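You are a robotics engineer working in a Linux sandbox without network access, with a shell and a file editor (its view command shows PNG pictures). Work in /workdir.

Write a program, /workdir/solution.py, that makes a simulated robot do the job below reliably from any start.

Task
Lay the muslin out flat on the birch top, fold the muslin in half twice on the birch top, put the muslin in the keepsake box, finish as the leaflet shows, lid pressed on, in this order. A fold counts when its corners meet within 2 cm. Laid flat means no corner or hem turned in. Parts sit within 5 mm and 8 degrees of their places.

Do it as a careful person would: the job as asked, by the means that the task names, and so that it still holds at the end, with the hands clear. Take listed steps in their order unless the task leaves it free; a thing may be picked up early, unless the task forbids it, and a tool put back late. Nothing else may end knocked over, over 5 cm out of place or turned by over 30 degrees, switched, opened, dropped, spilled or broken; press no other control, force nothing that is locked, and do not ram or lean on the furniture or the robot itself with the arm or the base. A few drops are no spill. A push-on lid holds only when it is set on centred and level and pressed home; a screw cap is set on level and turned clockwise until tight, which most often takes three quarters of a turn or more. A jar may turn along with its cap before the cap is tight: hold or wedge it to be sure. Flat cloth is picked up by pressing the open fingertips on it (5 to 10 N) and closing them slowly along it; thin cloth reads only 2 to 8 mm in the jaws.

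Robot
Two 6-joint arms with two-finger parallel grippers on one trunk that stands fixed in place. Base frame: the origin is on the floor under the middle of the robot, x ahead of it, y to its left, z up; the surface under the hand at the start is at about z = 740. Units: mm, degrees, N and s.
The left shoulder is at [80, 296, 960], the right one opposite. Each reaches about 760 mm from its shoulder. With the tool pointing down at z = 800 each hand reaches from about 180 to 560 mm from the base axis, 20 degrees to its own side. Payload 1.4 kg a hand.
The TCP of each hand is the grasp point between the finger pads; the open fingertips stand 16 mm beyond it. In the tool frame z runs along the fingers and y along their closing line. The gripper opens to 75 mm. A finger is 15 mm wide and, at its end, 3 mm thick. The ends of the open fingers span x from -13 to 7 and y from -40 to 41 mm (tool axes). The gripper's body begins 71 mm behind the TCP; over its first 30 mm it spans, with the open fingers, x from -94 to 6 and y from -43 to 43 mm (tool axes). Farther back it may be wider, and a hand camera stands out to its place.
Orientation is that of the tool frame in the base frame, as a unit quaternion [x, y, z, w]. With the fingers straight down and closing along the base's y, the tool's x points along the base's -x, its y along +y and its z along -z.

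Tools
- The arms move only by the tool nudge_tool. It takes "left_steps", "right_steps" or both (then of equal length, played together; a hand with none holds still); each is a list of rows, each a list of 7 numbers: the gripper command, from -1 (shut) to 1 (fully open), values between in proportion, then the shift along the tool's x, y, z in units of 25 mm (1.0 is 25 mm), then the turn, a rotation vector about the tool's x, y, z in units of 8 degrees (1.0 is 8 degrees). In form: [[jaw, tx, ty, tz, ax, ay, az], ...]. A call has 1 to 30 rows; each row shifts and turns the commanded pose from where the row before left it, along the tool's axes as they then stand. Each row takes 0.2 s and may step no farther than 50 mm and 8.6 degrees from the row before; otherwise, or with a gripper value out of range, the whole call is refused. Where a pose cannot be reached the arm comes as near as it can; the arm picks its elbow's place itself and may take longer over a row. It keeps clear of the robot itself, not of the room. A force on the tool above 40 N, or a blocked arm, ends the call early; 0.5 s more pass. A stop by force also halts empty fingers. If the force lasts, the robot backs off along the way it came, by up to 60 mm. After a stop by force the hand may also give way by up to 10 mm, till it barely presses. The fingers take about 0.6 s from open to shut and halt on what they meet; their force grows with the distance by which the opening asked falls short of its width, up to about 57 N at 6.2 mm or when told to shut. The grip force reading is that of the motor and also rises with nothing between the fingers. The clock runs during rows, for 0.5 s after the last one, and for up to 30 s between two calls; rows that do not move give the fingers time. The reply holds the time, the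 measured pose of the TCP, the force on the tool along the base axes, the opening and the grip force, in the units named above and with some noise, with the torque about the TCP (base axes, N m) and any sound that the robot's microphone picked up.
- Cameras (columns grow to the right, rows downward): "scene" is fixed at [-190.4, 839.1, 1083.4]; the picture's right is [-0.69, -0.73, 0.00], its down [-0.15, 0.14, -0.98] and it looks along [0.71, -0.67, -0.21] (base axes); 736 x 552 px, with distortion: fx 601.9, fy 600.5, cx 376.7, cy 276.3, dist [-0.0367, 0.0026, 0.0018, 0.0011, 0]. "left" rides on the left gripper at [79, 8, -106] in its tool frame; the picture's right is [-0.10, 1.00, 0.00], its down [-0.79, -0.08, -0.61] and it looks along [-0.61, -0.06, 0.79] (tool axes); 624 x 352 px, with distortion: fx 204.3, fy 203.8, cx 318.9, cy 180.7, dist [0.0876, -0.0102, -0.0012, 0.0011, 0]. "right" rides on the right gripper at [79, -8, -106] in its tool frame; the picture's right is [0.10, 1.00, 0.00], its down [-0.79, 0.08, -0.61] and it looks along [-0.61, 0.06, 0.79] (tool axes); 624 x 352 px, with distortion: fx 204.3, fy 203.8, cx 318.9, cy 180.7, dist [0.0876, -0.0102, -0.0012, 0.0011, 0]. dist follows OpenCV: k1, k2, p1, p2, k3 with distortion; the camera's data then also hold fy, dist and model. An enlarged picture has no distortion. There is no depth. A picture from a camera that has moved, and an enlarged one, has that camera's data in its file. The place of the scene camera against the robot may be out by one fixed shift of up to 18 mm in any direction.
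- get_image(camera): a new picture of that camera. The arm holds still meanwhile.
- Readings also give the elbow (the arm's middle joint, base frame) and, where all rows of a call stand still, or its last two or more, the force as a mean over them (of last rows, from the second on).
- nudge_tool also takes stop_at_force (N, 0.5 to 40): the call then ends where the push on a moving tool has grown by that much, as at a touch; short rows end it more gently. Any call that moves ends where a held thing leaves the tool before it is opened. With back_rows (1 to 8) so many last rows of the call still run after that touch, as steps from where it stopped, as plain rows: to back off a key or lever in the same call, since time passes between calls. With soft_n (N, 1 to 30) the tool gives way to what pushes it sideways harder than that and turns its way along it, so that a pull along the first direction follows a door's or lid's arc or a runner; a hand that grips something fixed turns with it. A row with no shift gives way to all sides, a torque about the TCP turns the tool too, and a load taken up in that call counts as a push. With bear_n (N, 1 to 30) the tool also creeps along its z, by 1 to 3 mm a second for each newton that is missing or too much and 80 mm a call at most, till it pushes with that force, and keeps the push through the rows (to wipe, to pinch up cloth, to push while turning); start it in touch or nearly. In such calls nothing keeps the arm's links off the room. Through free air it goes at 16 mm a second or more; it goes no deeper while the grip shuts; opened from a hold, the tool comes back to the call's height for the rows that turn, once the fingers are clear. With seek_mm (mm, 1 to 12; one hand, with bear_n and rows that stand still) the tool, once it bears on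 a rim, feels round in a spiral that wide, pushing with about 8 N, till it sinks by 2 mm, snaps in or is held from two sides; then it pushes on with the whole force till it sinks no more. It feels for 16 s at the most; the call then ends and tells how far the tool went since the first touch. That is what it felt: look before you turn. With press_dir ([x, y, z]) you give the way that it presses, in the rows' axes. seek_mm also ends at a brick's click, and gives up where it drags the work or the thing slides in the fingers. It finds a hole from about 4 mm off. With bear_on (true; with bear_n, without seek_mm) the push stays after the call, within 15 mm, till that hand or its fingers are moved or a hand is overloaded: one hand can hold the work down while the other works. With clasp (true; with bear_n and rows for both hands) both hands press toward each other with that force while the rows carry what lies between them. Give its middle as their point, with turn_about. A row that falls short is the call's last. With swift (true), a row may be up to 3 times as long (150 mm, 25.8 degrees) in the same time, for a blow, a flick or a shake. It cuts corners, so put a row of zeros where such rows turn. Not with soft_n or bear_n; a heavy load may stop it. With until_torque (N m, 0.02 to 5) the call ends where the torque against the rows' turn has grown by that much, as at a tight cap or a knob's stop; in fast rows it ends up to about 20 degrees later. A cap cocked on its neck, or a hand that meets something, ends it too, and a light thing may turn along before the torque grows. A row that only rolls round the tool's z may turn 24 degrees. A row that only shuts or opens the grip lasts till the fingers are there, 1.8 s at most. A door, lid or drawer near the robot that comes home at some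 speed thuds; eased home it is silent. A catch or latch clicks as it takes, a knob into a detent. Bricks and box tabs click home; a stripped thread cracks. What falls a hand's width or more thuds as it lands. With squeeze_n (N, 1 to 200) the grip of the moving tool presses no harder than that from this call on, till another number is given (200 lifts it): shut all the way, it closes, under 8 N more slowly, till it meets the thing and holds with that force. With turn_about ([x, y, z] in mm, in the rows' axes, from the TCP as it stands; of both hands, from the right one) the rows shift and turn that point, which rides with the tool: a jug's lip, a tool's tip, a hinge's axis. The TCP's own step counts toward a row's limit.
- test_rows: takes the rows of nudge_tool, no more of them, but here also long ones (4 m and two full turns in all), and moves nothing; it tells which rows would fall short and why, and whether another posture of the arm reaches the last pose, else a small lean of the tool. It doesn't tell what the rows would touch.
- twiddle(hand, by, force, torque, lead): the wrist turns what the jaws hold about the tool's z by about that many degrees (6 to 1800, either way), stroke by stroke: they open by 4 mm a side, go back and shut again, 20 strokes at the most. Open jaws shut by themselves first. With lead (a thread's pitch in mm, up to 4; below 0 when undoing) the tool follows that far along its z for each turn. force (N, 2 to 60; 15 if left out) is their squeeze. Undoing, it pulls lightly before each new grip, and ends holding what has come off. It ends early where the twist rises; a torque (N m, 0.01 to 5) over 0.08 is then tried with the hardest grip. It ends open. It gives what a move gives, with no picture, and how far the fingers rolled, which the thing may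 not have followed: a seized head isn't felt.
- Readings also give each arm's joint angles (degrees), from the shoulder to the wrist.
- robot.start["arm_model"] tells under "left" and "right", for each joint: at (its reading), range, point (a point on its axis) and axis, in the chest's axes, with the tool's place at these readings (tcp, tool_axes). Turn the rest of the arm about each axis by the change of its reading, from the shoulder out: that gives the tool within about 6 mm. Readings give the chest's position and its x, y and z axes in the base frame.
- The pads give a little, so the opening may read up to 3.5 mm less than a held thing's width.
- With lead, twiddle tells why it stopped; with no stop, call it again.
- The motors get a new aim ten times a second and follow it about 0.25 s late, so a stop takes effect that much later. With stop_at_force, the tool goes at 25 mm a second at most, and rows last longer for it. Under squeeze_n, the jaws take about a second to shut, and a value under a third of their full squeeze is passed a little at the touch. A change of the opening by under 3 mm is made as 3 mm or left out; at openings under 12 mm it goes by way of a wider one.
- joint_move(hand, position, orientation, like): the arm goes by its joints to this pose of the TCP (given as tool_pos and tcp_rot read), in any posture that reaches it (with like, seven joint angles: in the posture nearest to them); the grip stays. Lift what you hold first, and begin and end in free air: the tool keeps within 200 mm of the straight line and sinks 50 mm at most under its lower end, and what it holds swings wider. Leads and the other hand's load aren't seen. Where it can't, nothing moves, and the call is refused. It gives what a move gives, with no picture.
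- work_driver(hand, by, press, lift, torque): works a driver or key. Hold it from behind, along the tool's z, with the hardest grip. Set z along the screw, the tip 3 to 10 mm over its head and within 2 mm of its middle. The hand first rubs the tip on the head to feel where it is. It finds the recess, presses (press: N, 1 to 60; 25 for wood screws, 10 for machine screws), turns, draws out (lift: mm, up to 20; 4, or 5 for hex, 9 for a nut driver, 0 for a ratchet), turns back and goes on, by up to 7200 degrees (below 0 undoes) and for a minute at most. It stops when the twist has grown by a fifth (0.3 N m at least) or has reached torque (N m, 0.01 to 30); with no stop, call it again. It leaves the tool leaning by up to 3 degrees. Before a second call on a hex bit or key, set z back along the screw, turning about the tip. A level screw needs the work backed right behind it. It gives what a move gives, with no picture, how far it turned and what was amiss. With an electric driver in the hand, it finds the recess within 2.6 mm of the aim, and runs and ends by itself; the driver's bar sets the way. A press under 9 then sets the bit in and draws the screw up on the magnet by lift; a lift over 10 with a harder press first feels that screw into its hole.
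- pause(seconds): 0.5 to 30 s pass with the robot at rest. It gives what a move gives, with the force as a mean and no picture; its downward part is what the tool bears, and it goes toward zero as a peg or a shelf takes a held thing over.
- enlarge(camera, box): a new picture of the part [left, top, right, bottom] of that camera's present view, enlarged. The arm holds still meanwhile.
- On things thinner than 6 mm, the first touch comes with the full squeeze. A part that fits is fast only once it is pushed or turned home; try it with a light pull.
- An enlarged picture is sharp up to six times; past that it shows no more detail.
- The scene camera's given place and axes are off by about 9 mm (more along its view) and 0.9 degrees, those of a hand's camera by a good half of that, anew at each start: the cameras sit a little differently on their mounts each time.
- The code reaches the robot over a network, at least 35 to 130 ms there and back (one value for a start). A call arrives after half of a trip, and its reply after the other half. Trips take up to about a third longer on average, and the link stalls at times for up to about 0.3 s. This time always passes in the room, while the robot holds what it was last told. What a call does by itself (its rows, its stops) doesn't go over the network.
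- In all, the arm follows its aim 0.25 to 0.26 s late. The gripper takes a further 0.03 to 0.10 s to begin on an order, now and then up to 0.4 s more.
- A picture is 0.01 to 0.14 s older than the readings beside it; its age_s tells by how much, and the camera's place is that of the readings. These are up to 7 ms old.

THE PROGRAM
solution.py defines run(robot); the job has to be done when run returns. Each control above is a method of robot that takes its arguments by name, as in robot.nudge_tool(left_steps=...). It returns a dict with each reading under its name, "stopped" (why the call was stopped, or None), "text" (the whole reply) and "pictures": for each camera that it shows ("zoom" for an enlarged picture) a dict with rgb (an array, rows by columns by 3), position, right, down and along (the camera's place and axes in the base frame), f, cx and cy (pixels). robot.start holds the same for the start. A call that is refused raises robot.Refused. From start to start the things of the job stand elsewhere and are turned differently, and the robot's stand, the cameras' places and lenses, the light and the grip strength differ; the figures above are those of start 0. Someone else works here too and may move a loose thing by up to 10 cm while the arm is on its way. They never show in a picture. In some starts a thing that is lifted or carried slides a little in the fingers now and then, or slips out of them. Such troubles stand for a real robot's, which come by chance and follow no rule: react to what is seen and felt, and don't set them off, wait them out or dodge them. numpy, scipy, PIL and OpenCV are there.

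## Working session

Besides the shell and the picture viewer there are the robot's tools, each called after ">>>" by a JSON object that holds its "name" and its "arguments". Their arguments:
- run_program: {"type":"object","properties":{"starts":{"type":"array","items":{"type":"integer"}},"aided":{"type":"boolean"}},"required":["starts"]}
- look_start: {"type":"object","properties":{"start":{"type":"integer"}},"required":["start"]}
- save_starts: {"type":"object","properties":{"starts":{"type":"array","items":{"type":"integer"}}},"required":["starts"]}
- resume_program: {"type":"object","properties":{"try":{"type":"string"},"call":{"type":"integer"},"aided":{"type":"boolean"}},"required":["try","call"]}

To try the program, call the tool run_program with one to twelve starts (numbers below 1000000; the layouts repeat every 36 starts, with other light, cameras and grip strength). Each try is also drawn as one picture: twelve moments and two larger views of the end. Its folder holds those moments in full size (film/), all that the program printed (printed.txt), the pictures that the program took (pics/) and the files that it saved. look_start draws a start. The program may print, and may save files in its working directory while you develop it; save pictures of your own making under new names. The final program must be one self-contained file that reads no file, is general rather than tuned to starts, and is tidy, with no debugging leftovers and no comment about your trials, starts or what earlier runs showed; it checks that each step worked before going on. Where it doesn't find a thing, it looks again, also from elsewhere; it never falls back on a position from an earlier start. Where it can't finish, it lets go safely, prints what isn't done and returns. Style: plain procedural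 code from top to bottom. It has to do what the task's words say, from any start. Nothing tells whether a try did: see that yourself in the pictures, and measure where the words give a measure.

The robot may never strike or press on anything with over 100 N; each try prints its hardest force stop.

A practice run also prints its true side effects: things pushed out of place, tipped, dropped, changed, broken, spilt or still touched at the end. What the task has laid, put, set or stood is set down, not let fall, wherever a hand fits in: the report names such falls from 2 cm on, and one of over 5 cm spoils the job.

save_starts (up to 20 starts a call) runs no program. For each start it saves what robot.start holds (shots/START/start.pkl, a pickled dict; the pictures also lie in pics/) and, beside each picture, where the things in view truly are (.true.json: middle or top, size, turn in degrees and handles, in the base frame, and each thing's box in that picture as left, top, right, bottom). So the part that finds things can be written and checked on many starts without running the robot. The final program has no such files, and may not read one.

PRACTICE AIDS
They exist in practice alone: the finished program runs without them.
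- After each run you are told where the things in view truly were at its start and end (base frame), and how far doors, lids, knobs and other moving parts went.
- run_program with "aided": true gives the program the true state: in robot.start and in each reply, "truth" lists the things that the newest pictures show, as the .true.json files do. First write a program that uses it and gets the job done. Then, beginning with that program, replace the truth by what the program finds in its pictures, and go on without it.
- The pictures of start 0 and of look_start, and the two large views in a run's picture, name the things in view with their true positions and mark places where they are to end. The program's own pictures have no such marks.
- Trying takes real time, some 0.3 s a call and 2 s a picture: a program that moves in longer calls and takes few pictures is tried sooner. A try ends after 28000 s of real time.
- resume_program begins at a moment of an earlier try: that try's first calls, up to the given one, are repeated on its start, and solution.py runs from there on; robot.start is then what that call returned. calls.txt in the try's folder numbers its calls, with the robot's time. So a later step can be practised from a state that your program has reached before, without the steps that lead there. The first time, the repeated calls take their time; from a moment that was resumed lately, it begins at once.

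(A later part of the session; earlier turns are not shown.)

```bash
cd /workdir && cat src/p1_arm.py && cat dev/t79.py && cat dev/e68.py
```

```text
"""Lay out and fold the muslin, pack the keepsake box as the leaflet shows, and press its lid on.

Lengths are in mm and angles in degrees, in the base frame. A pose is (position, rotation matrix).
"""
import cv2
import numpy as np
from scipy.ndimage import map_coordinates
from scipy.spatial.transform import Rotation
from scipy.stats import theilslopes

HANDS = ('left', 'right')
SIDE = {'left': 1, 'right': -1}
X, Y, Z = np.eye(3)
TABLE = 740.
FINGERTIP = 16.
JOINT_RANGE = np.array([[-140, 140], [-88, 118], [16, 175], [-88, 88], [-88, 88], [-118, 118.]])
HAND_HULL = np.array([[79, 0, -106], [-94, -43, -71], [-94, 43, -71], [6, -43, -71], [6, 43, -71.]])
TRUNK_FRONT, TRUNK_TOP, TRUNK_SIDE = 190., 895., 505.

STATE = {}                                          # the robot and its newest readings
AIM = {}                                            # each hand's commanded pose, as the motors read
JAW = {}                                            # each hand's commanded opening
ERROR = {hand: np.zeros(15) for hand in HANDS}      # joint offsets, camera shift and turn, shoulder shift
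THINGS = {}                                         # the pose in which each thing was last seen


# ---------------------------------------------------------------- geometry

def turn(vector):
    return cv2.Rodrigues(np.radians(np.asarray(vector, float)))[0]


def turn_vector(rotation):
    return Rotation.from_matrix(rotation).as_rotvec(degrees=True)


def unit(vector):
    return vector / np.linalg.norm(vector)


def distance(a, b):
    return np.linalg.norm(np.asarray(a)[..., :2] - np.asarray(b)[..., :2], axis=-1)


def bearing(vector):
    return np.degrees(np.arctan2(vector[1], vector[0]))


def heading(yaw):
    return turn(yaw * Z)[:, 0]


def wrap(angle, period=360):
    return (angle + period / 2) % period - period / 2


def at_height(point, z):
    return np.array([point[0], point[1], z], float)


def placed(points, pose):
    return np.asarray(points) @ pose[1].T + pose[0]


def downward(yaw=0., pitch=0., roll=0.):
    """A tool that points down, faces along yaw, and has its fingertips swung forward by pitch."""
    return turn(yaw * Z) @ turn(-pitch * Y) @ turn(roll * X) @ np.diag([-1., 1., -1.])


# ---------------------------------------------------------------- kinematics

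def shoulder(hand):
    return np.array([60., 300. * SIDE[hand], 960.])


def azimuth(hand, point):
    return bearing(np.asarray(point)[:2] - shoulder(hand)[:2])


def tool_pose(hand, q):
    rotation = turn(q[0] * Z)
    position = shoulder(hand) + rotation @ [20, 0, 0]
    for angle, link in zip(q[1:4], ([0, 0, 264.2], [-59.8, 0, 245], [0, 0, 73.8])):
        rotation = rotation @ turn(angle * Y)
        position = position + rotation @ link
    rotation = rotation @ turn(q[4] * X) @ turn(q[5] * Z)
    return position + rotation @ [44.1, 0, 166.6], rotation


def joints(hand, pose):
    """The joint angles for a pose; beyond the arm's length, those of the stretched arm."""
    position, rotation = pose
    wrist = position - rotation @ [44.1, 0, 166.6] - shoulder(hand)
    swing = bearing(wrist)
    local = turn(-swing * Z) @ rotation
    side = np.degrees(np.arcsin(-local[1, 2]))
    pitch = np.degrees(np.arctan2(local[0, 2], local[2, 2])) % 360
    roll = bearing((turn(-side * X) @ turn(-pitch * Y) @ local)[:, 0])
    out = np.hypot(*wrist[:2]) - 20 - 73.8 * np.sin(np.radians(pitch))
    up = wrist[2] - 73.8 * np.cos(np.radians(pitch))
    bend = np.arccos(np.clip((out ** 2 + up ** 2 - 264.2 ** 2 - 252.2 ** 2) / (2 * 264.2 * 252.2), -1, 1))
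    upper = np.degrees(np.arctan2(out, up) - np.arctan2(252.2 * np.sin(bend), 264.2 + 252.2 * np.cos(bend)))
    elbow = np.degrees(bend) + 13.72
    return np.array([swing, upper, elbow, pitch - upper - elbow, side, roll])


def slack(q, error):
    """How far the joints truly stand from their readings: fixed offsets and the elbow's sag."""
    return error[:6] + [0, 0, .55 * np.sin(np.radians(q[1] + q[2] - 14)), 0, 0, 0]


def true_pose(hand, q, error=None):
    error = ERROR[hand] if error is None else error
    position, rotation = tool_pose(hand, q + slack(q, error))
    return position + error[12:], rotation


def read_joints(hand, pose):
    q = joints(hand, (pose[0] - ERROR[hand][12:], pose[1]))
    return q - slack(q, ERROR[hand])


def reachable(hand, pose, margin=3.):
    q, hull = read_joints(hand, pose), placed(HAND_HULL, pose)
    return bool(np.all(q > JOINT_RANGE[:, 0] + margin) and np.all(q < JOINT_RANGE[:, 1] - margin) and q[2] > 35
                and np.all((hull[:, 0] > TRUNK_FRONT + margin) | (hull[:, 2] > TRUNK_TOP) | (abs(hull[:, 1]) > TRUNK_SIDE)))


def leaning(hand, position, rotation):
    """That pose, leant as little as the arm needs to reach it, and drawn toward its resting pose if that is not enough."""
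    for part in np.arange(0, 1, .05):
        point, axes = between((np.asarray(position, float), rotation), rest_pose(hand), part)
        for lean in sorted(range(-24, 70, 2), key=abs):
            pose = point, turn(lean * heading(azimuth(hand, point) - 90)) @ axes
            if reachable(hand, pose):
                return pose
    return rest_pose(hand)


def pitched(hand, ends, yaw, least=0):
    """The pose with the fingers' ends at that point, closing level, and pitched as little as the arm needs."""
    for pitch in range(least, 50, 2):
        rotation = downward(yaw, pitch)
        pose = ends - rotation @ [0, 0, FINGERTIP], rotation
        if reachable(hand, pose, 5) and reachable(hand, (pose[0] + 25 * Z, rotation), 2):
            return pose
    return None


def raised(hand, pose, height):
    return leaning(hand, pose[0] + height * Z, pose[1])


# ---------------------------------------------------------------- motion

def reading(hand):
    reply = STATE['reply']
    return np.array(reply[hand + '_tool_pos'], float), Rotation.from_quat(reply[hand + '_tcp_rot']).as_matrix()


def where(hand):
    return true_pose(hand, joints(hand, reading(hand)))


def aimed(hand):
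    return true_pose(hand, joints(hand, AIM[hand]))


def opening(hand):
    return STATE['reply'][hand + '_gripper_width']


def step_count(a, b, step, spin=None):
    angle = np.linalg.norm(turn_vector(a[1].T @ b[1]))
    return max(1, int(np.ceil(max(np.linalg.norm(b[0] - a[0]) / step, angle / (spin or min(7.5, step / 4 + 2))))))


def between(a, b, part):
    return a[0] + (b[0] - a[0]) * part, a[1] @ turn(turn_vector(a[1].T @ b[1]) * part)


def route(hand, a, b, step=40., count=None):
    """Poses along the straight line from a to b; by way of the joints where that is out of reach."""
    count = count or step_count(a, b, step)
    path = [between(a, b, (i + 1) / count) for i in range(count)]
    if all(reachable(hand, pose, .5) for pose in path[:-1]):
        return path
    first, last = read_joints(hand, a), read_joints(hand, b)
    while True:
        path = [true_pose(hand, first + (last - first) * (i + 1) / count) for i in range(count)]
        if all(step_count(u, v, step) == 1 for u, v in zip([a] + path, path)):
            return path
        count += 1


def rows_for(paths, jaw):
    """The rows that take the hands along their paths; long steps are split, and AIM and JAW follow."""
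    rows = {hand: [] for hand in paths}
    JAW.update({} if jaw is None else dict.fromkeys(paths, float(jaw)))
    for i in range(max(len(path) for path in paths.values())):
        legs = {hand: (AIM[hand], tool_pose(hand, read_joints(hand, path[min(i, len(path) - 1)])))
                for hand, path in paths.items()}
        count = max(step_count(*leg, 48, 8.3) for leg in legs.values())
        for hand, leg in legs.items():
            for part in np.arange(1, count + 1) / count:
                (position, rotation), AIM[hand] = AIM[hand], between(*leg, part)
                step = np.r_[rotation.T @ (AIM[hand][0] - position) / 25, turn_vector(rotation.T @ AIM[hand][1]) / 8]
                rows[hand].append([JAW[hand] / 37.5 - 1] + np.round(step, 6).tolist())
    return rows


def send(rows, **options):
    """Has the hands run their rows, and listens for the lid. False if they were stopped on the way."""
    reply = STATE['reply'] = STATE['robot'].nudge_tool(**{hand + '_steps': rows[hand] for hand in rows}, **options)
    STATE['snapped'] = 'pop' not in reply['text'] and ('snap' in reply['text'] or STATE.get('snapped'))
    if not reply['stopped'] and 'as far as' not in reply['text']:
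        return True
    for hand in rows:
        AIM[hand] = reading(hand)
        if not reply['stopped']:
            renew_aim(hand)
    return False


def play(paths, jaw=None, rest=0, **options):
    """Runs the hands along paths of true poses. False if they were stopped on the way."""
    rows = rows_for({hand: path + path[-1:] * rest for hand, path in paths.items()}, jaw)
    return all(send({hand: rows[hand][first:first + 30] for hand in rows}, **options)
               for first in range(0, max(map(len, rows.values())), 30))


def renew_aim(hand):
    """Gives the robot the hand's aim outright, after rows that it could not follow to their end."""
    try:
        STATE['reply'] = STATE['robot'].joint_move(hand=hand, position=AIM[hand][0].tolist(),
                                                   orientation=Rotation.from_matrix(AIM[hand][1]).as_quat().tolist())
    except STATE['robot'].Refused:
        pass


def move(hand, *poses, step=40., jaw=None, rest=0, **options):
    path = [aimed(hand)]
    for pose in poses:
        path += route(hand, path[-1], pose, step)
    return play({hand: path[1:]}, jaw, rest, **options)


def shift(hand, offset, **options):
    position, rotation = aimed(hand)
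    return move(hand, leaning(hand, position + offset, rotation), **options)


def move_both(poses, step=40., jaw=None, rest=0, count=None, **options):
    count = count or max(step_count(aimed(hand), pose, step) for hand, pose in poses.items())
    paths = {hand: route(hand, aimed(hand), pose, step, count) for hand, pose in poses.items()}
    return play(paths, jaw, rest, **options)


def corrected(hand, pose, gain=.85):
    """The hand's aim, moved on by what the hand still lacks of that pose."""
    (position, rotation), aim = where(hand), aimed(hand)
    return aim[0] + gain * (pose[0] - position), turn(gain * turn_vector(pose[1] @ rotation.T)) @ aim[1]


def home_in(poses, tolerance=2.5, rounds=3):
    for _ in range(rounds):
        off = {hand: pose for hand, pose in poses.items() if np.linalg.norm(pose[0] - where(hand)[0]) > tolerance}
        if not off:
            return
        move_both({hand: corrected(hand, pose) for hand, pose in off.items()}, step=15)


def grip(hands, width):
    """Sets the fingers to that opening, with the arms at rest."""
    JAW.update(dict.fromkeys(hands, float(width)))
    send({hand: [[width / 37.5 - 1, 0, 0, 0, 0, 0, 0]] for hand in hands})


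def rest_pose(hand):
    return np.array([280., 300. * SIDE[hand], 980.]), downward()


def park(hand, **options):
    move(hand, leaning(hand, *rest_pose(hand)), **options)
from off import *
import sol
sol.say=lambda *a:None
V=load('../runs/125_start0'); STATE.update(pickle.load(open('../runs/125_start0/log.pkl','rb'))['state'])
for k in ('lid','tray','tin','brick'): THINGS.pop(k)
STATE['shirt']=np.zeros((0,3))
class Stop(Exception): pass
src=open('sol.py').read(); a=src.index('def drag_muslin'); b=src.index("    path = poses[:1]")
exec(src[a:b]+"    print('     drag yaw',yaw,'pitch',pitch,'from',way[0][0][:2],'to',way[-1][0][:2],round(way[-1][1])); STATE['way']=way; return True\n",sol.__dict__)
def square(mid,yaw):
    c=placed([[70,70,0],[-70,70,0],[-70,-70,0],[70,-70,0],[70,70,0]],(mid,turn(yaw*Z))); return np.vstack([np.linspace(a,b,70) for a,b in zip(c,c[1:])])
def watch(spot):
    g=min(np.max(abs((square(np.array(spot),STATE['f'])-THINGS['box'][0])[:,:2]),1))-104
    print('     watch',spot[:2],'gap to box',round(g)); return [],square(np.array(spot),STATE['f'])
sol.watch_muslin=watch
for run in ('0','15','33','5'):
  L=pickle.load(open(f'../runs/125_start{run}/log.pkl','rb')); ERROR.update(L['error']); d=pickle.loads(L['marks']['twice']); STATE.update(d['STATE']); THINGS['box']=d['THINGS']['box']
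  V=load(f'../runs/125_start{run}'); THINGS.clear(); THINGS['box']=d['THINGS']['box']
  W=[v for v in V if 'watch_muslin' in v['tag'] and 'fold_again' in v['tag'] and 'draw_muslin' not in v['tag']][-2:]
  e=muslin_outline(W,W[1]['truth']['muslin']['centre']); print(run,'home',STATE['home'][0],'packet',rectangle(e,20)[0][0],bearing(rectangle(e,20)[0][1][:,0]))
  st=choose_stance(56,[(back,z,-45*share) for back,z,share in STOW_UP],(55,26,12,-52)); STATE['f']=st[1]+135; print('  stance',st)
  for sol.SWING in ((13,56),(66,36)):
    e2=swing_packet(e,20,st[1]+135)
    print('   ->',e2 is not None and draw_muslin(e2,2,st[1]+135,brink(st[0],44),st[1]+135) is not None)
DBG['extra'] = []
def true_corners(): return np.array(DBG['truth']['muslin']['own_corners'], float)
def note_uncurl(hand, spot, inward):
    C = true_corners(); i = np.argmin(distance(C, spot)); d = C[i] - ends_at(hand)
    say('   UNCURL', hand, i, 'open', opening(hand), 'ends z %.1f' % (ends_at(hand)[2] - 740), 'corner in %.0f up %.0f' % (d @ inward, d[2]))
def table_of(r):
    views, edge = r
    if is_square(edge):
        C = true_corners(); pose, size = rectangle(edge); out = []
        for (end, h), (p, _, gap) in corners(edge).items():
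            i = np.argmin(distance(C, p)); out.append('%d:%d,%d,%d(%.0f)' % (i, *np.round((C[i] - p) @ pose[1] * [-end, -SIDE[h], 1]), gap))
        say('   STATE', *out)
logged('see_muslin', table_of)
for n in ('retrieve_muslin', 'drag_muslin'): logged(n)
logged('swing_packet', lambda r, *a: meet('swung'))
logged('hem_curls')
logged('stowed', lambda r: fold_error('stowed', THINGS['box'][1]))
class Late(Exception): pass
_send = send
def send(rows, **o):
    if STATE['reply']['time_s'] > LIMIT: raise Late()
    return _send(rows, **o)
LIMIT = 1000
def main(robot):
    global SWING, HOLD
    SWING, HOLD = variant([((13, 56), 64), ((66, 36), 80), ((34, 50), 80), ((13, 56), 80), ((66, 36), 64), ((34, 50), 80)] * 2)
    STATE['reply'] = robot.start; say('variant', SWING, HOLD)
    try: _run(robot)
    except Late: say('LATE')
```

```bash
cd /workdir && cat src/p3_cloth.py
```

```text
# ---------------------------------------------------------------- room for the hands

MUSLIN = 271.
HAND_BODY = np.array([[-44, 0, z] + 50 * heading(a) for a in range(0, 360, 30) for z in (-71, -120, -166)]
                     + [[x, y, z] for x in (55, 100) for y in (-28, 28) for z in (-95, -125)])
FINGER_PROFILE = [(6, -70), (6, 16), (-5, 16), (-39, -24), (-55, -35), (-94, -46)]
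FINGER = np.vstack([np.linspace([a[0], 0, a[1]], [b[0], 0, b[1]], 9) for a, b in zip(FINGER_PROFILE, FINGER_PROFILE[1:])])
BLOCKS = [('box', (101 * x, 101 * y, 35), (4 + 100 * abs(y), 4 + 100 * abs(x), 35)) for x, y in ((1, 0), (-1, 0), (0, 1), (0, -1))]
BLOCKS += [(name, (0, 0, SIZE[name][2] / 2), np.divide(SIZE[name], 2)) for name in ('lid', 'tray', 'tin', 'brick')]


def clear(pose, width=56, margin=10, taken=None):
    """Whether a hand in that pose stays off the wall, the leaflets and all things but the one to be taken."""
    points = placed(np.vstack([HAND_BODY, FINGER + (width / 2 + 2) * Y, FINGER - (width / 2 + 2) * Y]), pose)
    ahead, left, up = (points - STATE['home'][0]).T
    if np.any((left < margin - 812 + 34 * (up > 170)) | (ahead > 265 + up / 2)):
        return False
    return not any(np.all(abs((points - THINGS[name][0]) @ THINGS[name][1] - middle) < np.add(half, margin), 1).any()
                   for name, middle, half in BLOCKS if name != taken and name in THINGS)


def apart(poses):
    left, right = (placed(np.vstack([HAND_BODY, [[0, -30, FINGERTIP], [0, 30, FINGERTIP]]]), poses[hand]) for hand in HANDS)
    return np.linalg.norm(left[:, None] - right, axis=-1).min() > 45


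def lane(forward=0., left=0., z=TABLE):
    """A point of the free lane between box and lid, measured from the middle of its near end."""
    return at_height(STATE['lane'] + [forward, left, 0], z)


# ---------------------------------------------------------------- seeing the muslin

def muslin_outline(views, middle):
    """Points 2 mm apart round the part of the table that some view shows green and none shows bare."""
    grid = ground(middle, (640, 840), TABLE + 2, 1.5)
    pixels = [project(view, grid) for view in views]
    green, wood = (np.any([sample(colour(view, name), at) > 0 for view, at in zip(views, pixels)], 0)
                   for name in ('green', 'wood'))
    mask = cv2.morphologyEx(np.uint8(green & ~wood), cv2.MORPH_OPEN, np.ones((3, 3), np.uint8))
    contours = cv2.findContours(mask, cv2.RETR_EXTERNAL, cv2.CHAIN_APPROX_NONE)[0]
    if not contours or max(map(cv2.contourArea, contours)) < 1500:
        return None
    cells = max(contours, key=cv2.contourArea)[:, 0]
    points = grid[cells[:, 1], cells[:, 0], :2]
    points = (points + np.roll(points, 1, 0) + np.roll(points, -1, 0)) / 3
    run = np.r_[0, np.cumsum(distance(points[1:], points[:-1]))]
    along = np.arange(0, run[-1], 2)
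    return np.stack([np.interp(along, run, points[:, 0]), np.interp(along, run, points[:, 1]), 0 * along + TABLE], 1)


def see_muslin():
    for height, aside in ((1020, 150), (1100, 260)):
        move_both({hand: leaning(hand, lane(120, aside * SIDE[hand], height), downward(-80 * SIDE[hand], 12))
                   for hand in HANDS}, jaw=75, rest=2)
        views = [picture(hand) for hand in HANDS]
        edge = muslin_outline(views, lane(120))
        if edge is not None:
            grid = ground(lane(300), (200, 500), TABLE + 5, 5.)
            pink = np.any([sample(colour(view, 'pink'), project(view, grid)) > 0 for view in views], 0)
            STATE['shirt'] = grid[cv2.erode(np.uint8(pink), np.ones((2, 2), np.uint8)) > 0]
            return views, edge
    raise RuntimeError('the muslin is not to be seen')


def spread(edge):
    """The share of the muslin's area that its outline covers."""
    return cv2.contourArea(np.float32(edge[:, :2])) / MUSLIN ** 2


def filled(edge, grid):
    """Which points of the grid lie within the outline."""
    cells = (edge - grid[0, 0])[:, 1::-1] / (grid[1, 0, 0] - grid[0, 0, 0])
    return cv2.fillPoly(np.zeros(grid.shape[:2], np.uint8), [np.int32(cells + .5)], 1)


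def tips(views, edge):
    """The outline's tips: place, way inward, and doubt that it is a free corner, which is sharp and unshaded."""
    def angles(steps):
        a, b = ((np.roll(edge, s, 0) - edge)[:, :2] @ [1, 1j] for s in (steps, -steps))
        return np.degrees(np.angle(a / b)) % 360, np.angle(a / abs(a) + b / abs(b), deg=True)

    (wide, inward), (fine, _) = angles(15), angles(5)
    if np.mean(wide) > 180:
        wide, fine = 360 - wide, 360 - fine
    sharpest = np.min([np.roll(wide + fine, s) for s in range(-12, 13)], 0)
    grid = ground(edge.mean(0), (460, 460), TABLE + 2, 2.)
    inside = grid[cv2.erode(filled(edge, grid), np.ones((5, 5), np.uint8)) > 0]
    levels = [sample(view['rgb'][..., 1], project(view, inside)) for view in views]
    light = np.min([level / (np.percentile(level, 70) + .01) for level in levels], 0)
    found = []
    for i in np.nonzero((wide + fine == sharpest) & (wide < 140))[0]:
        shade = 1 - np.percentile(np.r_[light[distance(inside, edge[i]) < 40], 1], 5)
        doubt = max(wide[i] - 95, 0) / 20 + max(fine[i] - 120, 0) / 30 + 3 * np.clip(shade - .1, 0, .5)
        found.append((edge[i], heading(inward[i]), doubt))
    return found


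def rectangle(edge, about=0.):
    """The pose, with a yaw near that given, and the length and width of the rectangle that encloses the outline."""
    middle, size, yaw = cv2.minAreaRect(np.float32(edge[:, :2]))
    size = np.array(size if abs(wrap(yaw - about, 180)) < 45 else size[::-1])
    return (at_height(middle, TABLE), turn((about + wrap(yaw - about, 90)) * Z)), size


def corners(edge, about=0.):
    """Where the outline's four sides would meet: place, way inward, and how far the outline falls short of it."""
    pose, size = rectangle(edge, about)
    local, sides, found = ((edge - pose[0]) @ pose[1])[:, :2], {}, {}
    for axis in (0, 1):
        for sign in (-1, 1):
            points = local[(sign * local[:, axis] > size[axis] / 4) & (abs(local[:, 1 - axis]) < size[1 - axis] * .4)]
            line = cv2.fitLine(np.float32(points), cv2.DIST_L1, 0, .01, .01).ravel()
            sides[axis, sign] = np.cross([*line[2:], 1], [*(line[2:] + line[:2]), 1])
    for end in (-1, 1):
        for hand in HANDS:
            meeting = np.cross(sides[0, end], sides[1, SIDE[hand]])
            point, inward = placed([*meeting[:2] / meeting[2], 0], pose), -unit(pose[1] @ [end, SIDE[hand], 0])
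            found[end, hand] = point, inward, np.min((edge - point) @ inward)
    return found


def is_square(edge):
    size = rectangle(edge)[1]
    return spread(edge) > .85 and size.min() > MUSLIN - 20 and size.max() < MUSLIN + 25


def hem_curls(views, found):
    """Whether the near hem stands up, which throws a dark band along it."""
    left, right = (found[-1, hand][0] for hand in HANDS)
    grid = np.linspace(left, right, 30)[2:-2, None] + np.outer(range(2, 40, 2), unit(np.cross(left - right, Z))) + 2 * Z
    levels = np.array([sample(view['rgb'][..., 1], project(view, grid)) for view in views])
    return np.median(np.min(levels[..., :-5].min(-1) / (levels[..., -5:].mean(-1) + .01), 0)) < .77


# ---------------------------------------------------------------- handling the muslin

LAY = [(70, 296), (45, 294), (22, 290), (8, 284), (0, 278), (0, 274), (0, 272), (0, 272), (0, 272), (25, 265),
       (50, 258), (78, 249), (106, 236), (135, 217), (163, 192), (191, 162), (219, 131), (247, 99), (275, 68)]
LEAN = 30.
SCOOPS = (1.4, .2, 2.6, -.8)                        # by how many degrees the outer finger is dipped for a pinch at a hem
MISSES = {hand: [0, 1.5, 2.2, 2.7] for hand in HANDS}
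LOOKS = 60
UNCURL = [(3, 20, 15), (15, 42, 35), (32, 60, 58), (50, 75, 75), (32, 58, 60), (16, 38, 45), (2, 18, 40)]
FIRST_FOLD = [(0, 151), (12, 143), (30, 137), (50, 131), (70, 124), (90, 115), (110, 103),
              (130, 88), (150, 69), (170, 47), (186, 27)]


def pinch_pose(hand, spot, yaw, pitch, roll=0):
    rotation = downward(yaw, pitch, roll)
    pose = spot - rotation @ [np.clip(pitch, -5, 5), 0, FINGERTIP], rotation
    fits = reachable(hand, pose, 5) and reachable(hand, (pose[0] + 25 * Z, rotation), 2) and clear(pose)
    return pose if fits and np.all(distance(STATE['shirt'], spot) > 45) else None


def scoop(hand):
    """The dip that has served this hand best."""
    return SCOOPS[np.argmin(MISSES[hand])]


def corner_pinch(hand, tip, yaw, pitch, depth):
    """The pose in which one finger lands inside that tip and the other, a little lower, beyond its edge."""
    point, inward = tip[:2]
    side = np.sign(heading(yaw + 90) @ inward)
    return pinch_pose(hand, point + 20 * inward + (depth - 14) * side * heading(yaw + 90), yaw, pitch, scoop(hand) * side)


def facing_poses(pose_for, axis=90.):
    """Of the poses that pose_for(hand, yaw, pitch) offers, those in which the hands best face each other."""
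    options = {}
    for hand in HANDS:
        tries = [(2 * splay ** 2 + pitch ** 2, pose_for(hand, axis - 90 - 88 * SIDE[hand] + splay, pitch))
                 for splay in (-45, -30, -15, 0, 15, 30, 45) for pitch in range(8, 45, 6)]
        options[hand] = [option for option in tries if option[1]]
    pairs = [(a + b, {'left': left, 'right': right}) for a, left in options['left'] for b, right in options['right']]
    return next((poses for _, poses in sorted(pairs, key=lambda pair: pair[0]) if apart(poses)), None)


def pair_poses(ends, depth):
    return facing_poses(lambda hand, yaw, pitch: corner_pinch(hand, ends[hand], yaw, pitch, depth),
                        bearing(ends['left'][0] - ends['right'][0]))


def single_pose(hand, spot, inward, dip=0):
    """The most upright pose with the fingers' ends at that spot, closing about along inward, with the outer one dipped."""
    tries = [(splay, pitch, flip) for splay in (0, -15, 15, -30, 30) for pitch in range(-16, 41, 8) for flip in (-90, 90)]
    for splay, pitch, flip in sorted(tries, key=lambda option: 9 * option[0] ** 2 + option[1] ** 2):
        yaw = bearing(inward) + flip + splay
        pose = abs(wrap(yaw - azimuth(hand, spot))) < 100 and pinch_pose(hand, spot, yaw, pitch, -dip * flip / 90)
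        if pose:
            return pose
    return None


def holding(hand):
    return JAW[hand] == 0 and opening(hand) > .5


def lift(hands, height, **options):
    return move_both({hand: raised(hand, aimed(hand), height) for hand in hands}, **options)


def press_down(poses):
    """Lowers the hands onto the table at these poses, and keeps them true to them until they press on it."""
    heights = []
    while len(heights) < 4 or len(heights) < 11 and np.any(np.subtract(heights[-4], heights[-1]) > 2):
        aims = {}
        for hand, pose in poses.items():
            position, rotation = corrected(hand, pose)
            aims[hand] = at_height(position, max(aimed(hand)[0][2] - 9, where(hand)[0][2] - 16)), rotation
        move_both(aims, step=6)
        heights.append([where(hand)[0][2] for hand in poses])


def close_on_cloth(hands, top_only):
    """Shuts the fingers in their smallest steps, which gathers all layers, or in one, which gathers the top one."""
    steps = [0] if top_only else [*np.linspace(38, 12, 9)[1:], 0]
    JAW.update(dict.fromkeys(hands, 0.))
    send({hand: [[step / 37.5 - 1, 0, 0, 0, 0, 0, 0] for step in steps] for hand in hands})


def pinch(poses, top_only=False, weight=0):
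    """Presses the open fingertips on the cloth and closes them along it. True if every hand holds some.

    With a weight, the outcome counts for or against the dip that each hand has used.
    """
    near = {hand: (position + 14 * Z, rotation) for hand, (position, rotation) in poses.items()}
    move_both({hand: raised(hand, pose, 100) for hand, pose in poses.items()}, jaw=38)
    if move_both(near, step=25):
        home_in(near, 2, 2)
        aims = {hand: aimed(hand) for hand in poses}
        press_down(poses)
        close_on_cloth(poses, top_only)
        move_both(aims, step=12); say('   held', [opening(hand) for hand in poses], [scoop(hand) for hand in poses])
        for hand in poses:
            used = np.argmin(MISSES[hand])
            MISSES[hand][used] = max(MISSES[hand][used] + weight * (-.4 if holding(hand) else 1), 0)
    if all(map(holding, poses)):
        return True
    grip(poses, 45)
    lift(poses, 110, step=30)
    return False


def let_go(hands, away):
    """Opens the fingers a little and draws them off the cloth that way and up."""
    grip(hands, 30)
    paths = {}
    for hand in hands:
        position, rotation = aimed(hand)
        paths[hand] = [leaning(hand, position + run * away + rise * Z, rotation)
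                       for run, rise in ((8, 6), (16, 14), (22, 26), (25, 45), (25, 75), (25, 110))]
    play(paths)


def abreast(middle, half, lean=0., axis=90.):
    """Poses of the hands facing each other across middle, with the fingers leant forward as far as they can be."""
    poses, least = {}, int(np.clip((120 - half) * .55, 8, 42))
    for hand in HANDS:
        point, yaw = middle + SIDE[hand] * half * heading(axis), axis - 90 - 85 * SIDE[hand]
        tries = ((point, turn(-angle * heading(axis)) @ downward(yaw, pitch)) for angle in np.linspace(lean, 0, 12)
                 for pitch in range(least, least + (23 if point[2] < 800 and not lean else 1), 2))
        poses[hand] = (next((pose for pose in tries if reachable(hand, pose, 5)), None)
                       or leaning(hand, point, downward(yaw, least)))
    return poses


def glide(poses, **options):
    return play({hand: [pair[hand] for pair in poses] for hand in HANDS}, **options)


def span():
    return distance(where('left')[0], where('right')[0])


def hang(tension):
    """Lifts the muslin and draws the hands apart until it is taut between them. Gives half of their distance."""
    lift(HANDS, 45)
    first = {hand: aimed(hand) for hand in HANDS}
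    start, axis = (first['left'][0] + first['right'][0]) / 2, bearing(first['left'][0] - first['right'][0])
    half, end, poses = min(span() / 2, 120), lane(215, 0, TABLE + 292), []
    last = abreast(end, half)
    for part in np.linspace(0, 1, 11)[1:]:
        middle = at_height(start + part * (end - start), start[2] + part ** .6 * (end[2] - start[2]))
        poses.append({hand: leaning(hand, middle + SIDE[hand] * half * heading(axis + part * (90 - axis)),
                                    between(first[hand], last[hand], part)[1]) for hand in HANDS})
    glide(poses, rest=1)
    lag = min(2 * half - span(), 0)
    while half < 136 and 2 * half - span() < tension + lag and all(map(holding, HANDS)):
        half += 5
        move_both(abreast(end, half))
    return span() / 2


def lay(half):
    """Lets the hanging muslin down while the hands draw it toward the robot, so that its lower hem trails."""
    glide([abreast(lane(335 - run, 0, TABLE + z), half, LEAN * np.clip((run - 100) / 120, 0, 1)) for run, z in LAY])
    poses = abreast(lane(39, 0, TABLE + 44), half - 4, LEAN)
    move_both(poses, step=15)
    home_in(poses, 4, 1)
    let_go(HANDS, -X)


def corner_pairs(views, edge):
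    """Pairs of tips, each with the doubt that they are neighbouring corners, and the way from the muslin to them."""
    found = tips(views, edge)
    for left, right in ((a, b) for a in found for b in found if a[0][1] > b[0][1] and 70 < distance(a[0], b[0]) < 300):
        normal = np.cross(unit(left[0] - right[0]), Z)
        across = (edge - left[0]) @ normal
        doubt = left[2] + right[2] + min(across.max(), -across.min()) / 30 + min(abs(distance(left[0], right[0]) - 262) / 35, 2.5)
        yield doubt, {'left': left, 'right': right}, bearing(-np.sign(across.mean()) * normal)


def drop_in_lane(hand):
    """Carries what one hand holds of the muslin over the lane and lets it down there."""
    rotation = downward(-40 * SIDE[hand])
    lift([hand], 150)
    move(hand, *(leaning(hand, lane(x, y * SIDE[hand], z), rotation)
                 for x, y, z in ((200, 0, 1080), (220, -30, 1020), (160, 20, 900), (60, 70, 790))), step=30)
    let_go([hand], 0 * X)


def nearer_hand(point):
    """The hand on that point's side of the lane; the other one is moved out of its way."""
    hand = HANDS[int(point[1] < lane()[1])]
    park(HANDS[hand == 'left'])
    return hand


def fetch_muslin(views, edge, dice, depth):
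    """Takes the muslin by one tip and brings it into the lane."""
    for point, inward, _ in sorted(tips(views, edge), key=lambda tip: tip[2] + distance(tip[0], lane(130)) / 100 + dice()):
        hand = nearer_hand(point)
        pose = single_pose(hand, point + (8 + depth) * inward, inward, scoop(hand))
        if pose:
            return pinch({hand: pose}, True) and drop_in_lane(hand)
    raise RuntimeError('the muslin lies out of reach')


def shake_out(edge, poses, top_only=False):
    """Hangs the muslin between the hands and lays it down again. True if both hands kept their hold."""
    if not pinch(poses, top_only, spread(edge) > .45):
        return False
    half = hang(8 if is_square(edge) else 12)
    held = [hand for hand in HANDS if holding(hand)]
    if len(held) == 2:
        lay(half)
    elif held:
        park(HANDS[held[0] == 'left'], jaw=75)
        drop_in_lane(held[0])
    return len(held) == 2


def leant_out(hand, ends, rotation, inward, lean):
    """The pose with the fingers' ends there, leant against inward by that angle or as far as the arm allows."""
    tries = (turn(angle * np.cross(inward, Z)) @ rotation for angle in np.linspace(lean, 0, 20))
    poses = [(ends - axes @ [0, 0, FINGERTIP], axes) for axes in tries]
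    return next((pose for pose in poses if reachable(hand, pose, 4)), None) or leaning(hand, *poses[-1])


def uncurl(hand, end, point, inward, gap):
    """Takes a near (-1) or far (1) corner by its faces, if it stands up or lies on top, and bends it back until it is flat."""
    tries = (pinch_pose(hand, point + 1.15 * gap * inward, bearing(inward) + 90 * SIDE[hand], pitch, -5 * SIDE[hand])
             for pitch in (-6, 2, 10, 18, 26, 34))
    pose = next(filter(None, tries), None)
    if not pose:
        return
    near = pose[0] + 16 * Z, pose[1]
    if move(hand, raised(hand, pose, 70), near, jaw=min(56 + gap, 75), step=30):
        home_in({hand: near}, 2, 2)
        press_down({hand: pose})
        shift(hand, 13 * Z, step=9); closeup(hand, 45)
        grip([hand], 0); closeup(hand, 45); note_uncurl(hand, point, inward)
    if holding(hand):
        start = at_height(placed(FINGERTIP * Z, where(hand)), TABLE)
        poses = [leant_out(hand, start + (1.5 + end / 2) * run * inward + z * Z, pose[1], inward, lean) for run, z, lean in UNCURL]
        move(hand, *poses[:4], step=18, rest=2); closeup(hand, 90)
        move(hand, *poses[4:], step=18)
        home_in({hand: poses[-1]}, 3, 1)
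        let_go([hand], -inward * (end < 0))
    else:
        lift([hand], 90, jaw=45)


def drag_muslin(way, width=66):
    """Presses both fingers on the muslin and slides all its layers along a way of spots, each with its turn."""
    options = [(yaw, pitch) for yaw in range(-120, 91, 5) for pitch in (8, -6, -20, 20)]
    for yaw, pitch in sorted(options, key=lambda option: abs(option[0] + way[-1][1] / 2 + 65) + 2 * abs(option[1] - 8)):
        poses = [pinch_pose('left', spot, yaw + angle, pitch) for spot, angle in way]
        if all(poses) and all(reachable('left', between(a, b, part)) for a, b in zip(poses, poses[1:]) for part in (.25, .5, .75)):
            break
    else:
        return False
    path = poses[:1]
    for pose in poses[1:]:
        path += route('left', path[-1], pose, 18)
    near = path[0][0] + 14 * Z, path[0][1]
    move('left', raised('left', near, 66), near, jaw=width)
    home_in({'left': near}, 2)
    press_down({'left': path[0]})
    log = []; force = []
    for pose in path + path[-1:] * 3:
        position, rotation = corrected('left', pose, 1)
        log.append(round(np.degrees(np.arcsin(where('left')[1][2, 1])), 1))
        press = np.clip((distance(position, shoulder('left')) / 66) ** 2, 8, 24)    # the arm is stiffer close in
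        move('left', (at_height(position, where('left')[0][2] - press), rotation), step=3.5); force.append((round(press), round(STATE['reply']['left_wrist_force'][2])))
        if pose is path[-1] and distance(where('left')[0], pose[0]) < 3:
            break
    say('   dragged', yaw, pitch, round(way[-1][1]), where('left')[0] - path[-1][0], turn_vector(where('left')[1] @ path[-1][1].T), 'slopes', np.array(log), 'F', force[::2])
    lift(['left'], 80, step=20)
    return True


def twist_muslin(edge, angle):
    """Turns the muslin on the table, and draws it into the lane."""
    park('right')
    return drag_muslin([(rectangle(edge)[0][0], 0), (lane(150, 25), angle)])


def in_lane(edge):
    middle, rotation = rectangle(edge)[0]
    return np.all(abs(middle - lane(160)) < [45, 35, 1]) and abs(bearing(rotation[:, 0])) < 16


def open_further(views, edge, stuck, first, dice):
    """Shakes the muslin out by its likeliest pair of corners. The longer it has been stuck, the more else is tried."""
    depth, near_cost = 6 + 20 * (stuck % 4 == 2 and spread(edge) < .5), 1.5 if first or stuck else 2.5
    options = sorted(corner_pairs(views, edge), key=lambda pair: pair[0] + abs(wrap(pair[2], 180)) / 90
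                     + near_cost * (abs(pair[2]) > 125) + dice() * min(stuck / 2, 3))
    for doubt, ends, side in options if stuck < 7 else []:
        poses = abs(wrap(side, 180)) < 85 and pair_poses(ends, depth)
        if poses:
            return shake_out(edge, poses, stuck % 2 == 1)
        if stuck and doubt < 3 and spread(edge) > .5 and 45 < abs(side) < 125 and twist_muslin(edge, -np.clip(side, -80, 80)):
            return False
    return fetch_muslin(views, edge, dice, depth)


def flatten(stuck=0):
    """Works on the muslin until it lies flat in the lane, and gives its outline then."""
    dice, best, uncurled, flips = np.random.default_rng(stuck).random, 0, False, 0
    for attempt in range(LOOKS):
        views, edge = see_muslin()
        gained = spread(edge) > best + .04 or stuck == 7
        stuck, best = (stuck * (attempt == 0), spread(edge)) if gained else (stuck + 1, best - .03)
        poses = None
        if is_square(edge):
            found, allowed = corners(edge), min(6.5 + attempt / 4, 11)
            turned = [(hand, end, *corner) for (end, hand), corner in found.items() if corner[2] > (allowed if end > 0 else 6)]
            if turned and not uncurled:
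                for corner in turned:
                    uncurl(*corner)
                uncurled = True
                continue
            widest = max(gap for _, _, gap in found.values())
            if widest < allowed and spread(edge) > .965 - min(attempt, 20) / 1000 and in_lane(edge) and not hem_curls(views, found):
                return edge
            flips += 1
            if flips % 6 == 0 and twist_muslin(edge, -90 - bearing(rectangle(edge)[0][1][:, 0])):
                uncurled = False
                continue
            poses = pair_poses({hand: (point + max(gap - 6, 0) * inward, inward)
                                for hand in HANDS for point, inward, gap in [found[1, hand]]}, 8)
            stuck, best = 0, 0
        if shake_out(edge, poses) if poses else open_further(views, edge, stuck, attempt < 2, dice):
            uncurled = False
    raise RuntimeError('the muslin does not lie flat')


def fold_once(edge):
    """Lifts the muslin by its middle line, so that it hangs double, and lays it down. True if the hands kept hold."""
    found = corners(edge)
    spots = {hand: (found[-1, hand][0] + found[1, hand][0]) / 2 for hand in HANDS}
    across = unit(spots['left'] - spots['right'])
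    poses = facing_poses(lambda hand, yaw, pitch: pinch_pose(hand, spots[hand] - 14 * SIDE[hand] * across, yaw, pitch),
                         bearing(across))
    if not poses or not pinch(poses):
        return False
    half, middle = span() / 2 + 3, (spots['left'] + spots['right']) / 2
    move_both(abreast(middle + 60 * Z, half, 0, bearing(across)), step=25)
    glide([abreast(middle + part * (lane(230) - middle) + z * Z, half, part * LEAN, 90 + (1 - part) * (bearing(across) - 90))
           for part, z in ((0, 100), (.1, 135), (.4, 160), (.7, 165), (1, 165))], rest=2); muslin('fold hangs'); say('   hands', ends_at('left'), ends_at('right'), where('left')[1][:, 2])
    glide([abreast(lane(230 - run, 0, TABLE + z), half, LEAN) for run, z in FIRST_FOLD])
    held = all(map(holding, HANDS))
    let_go(HANDS, -X)
    return held
```

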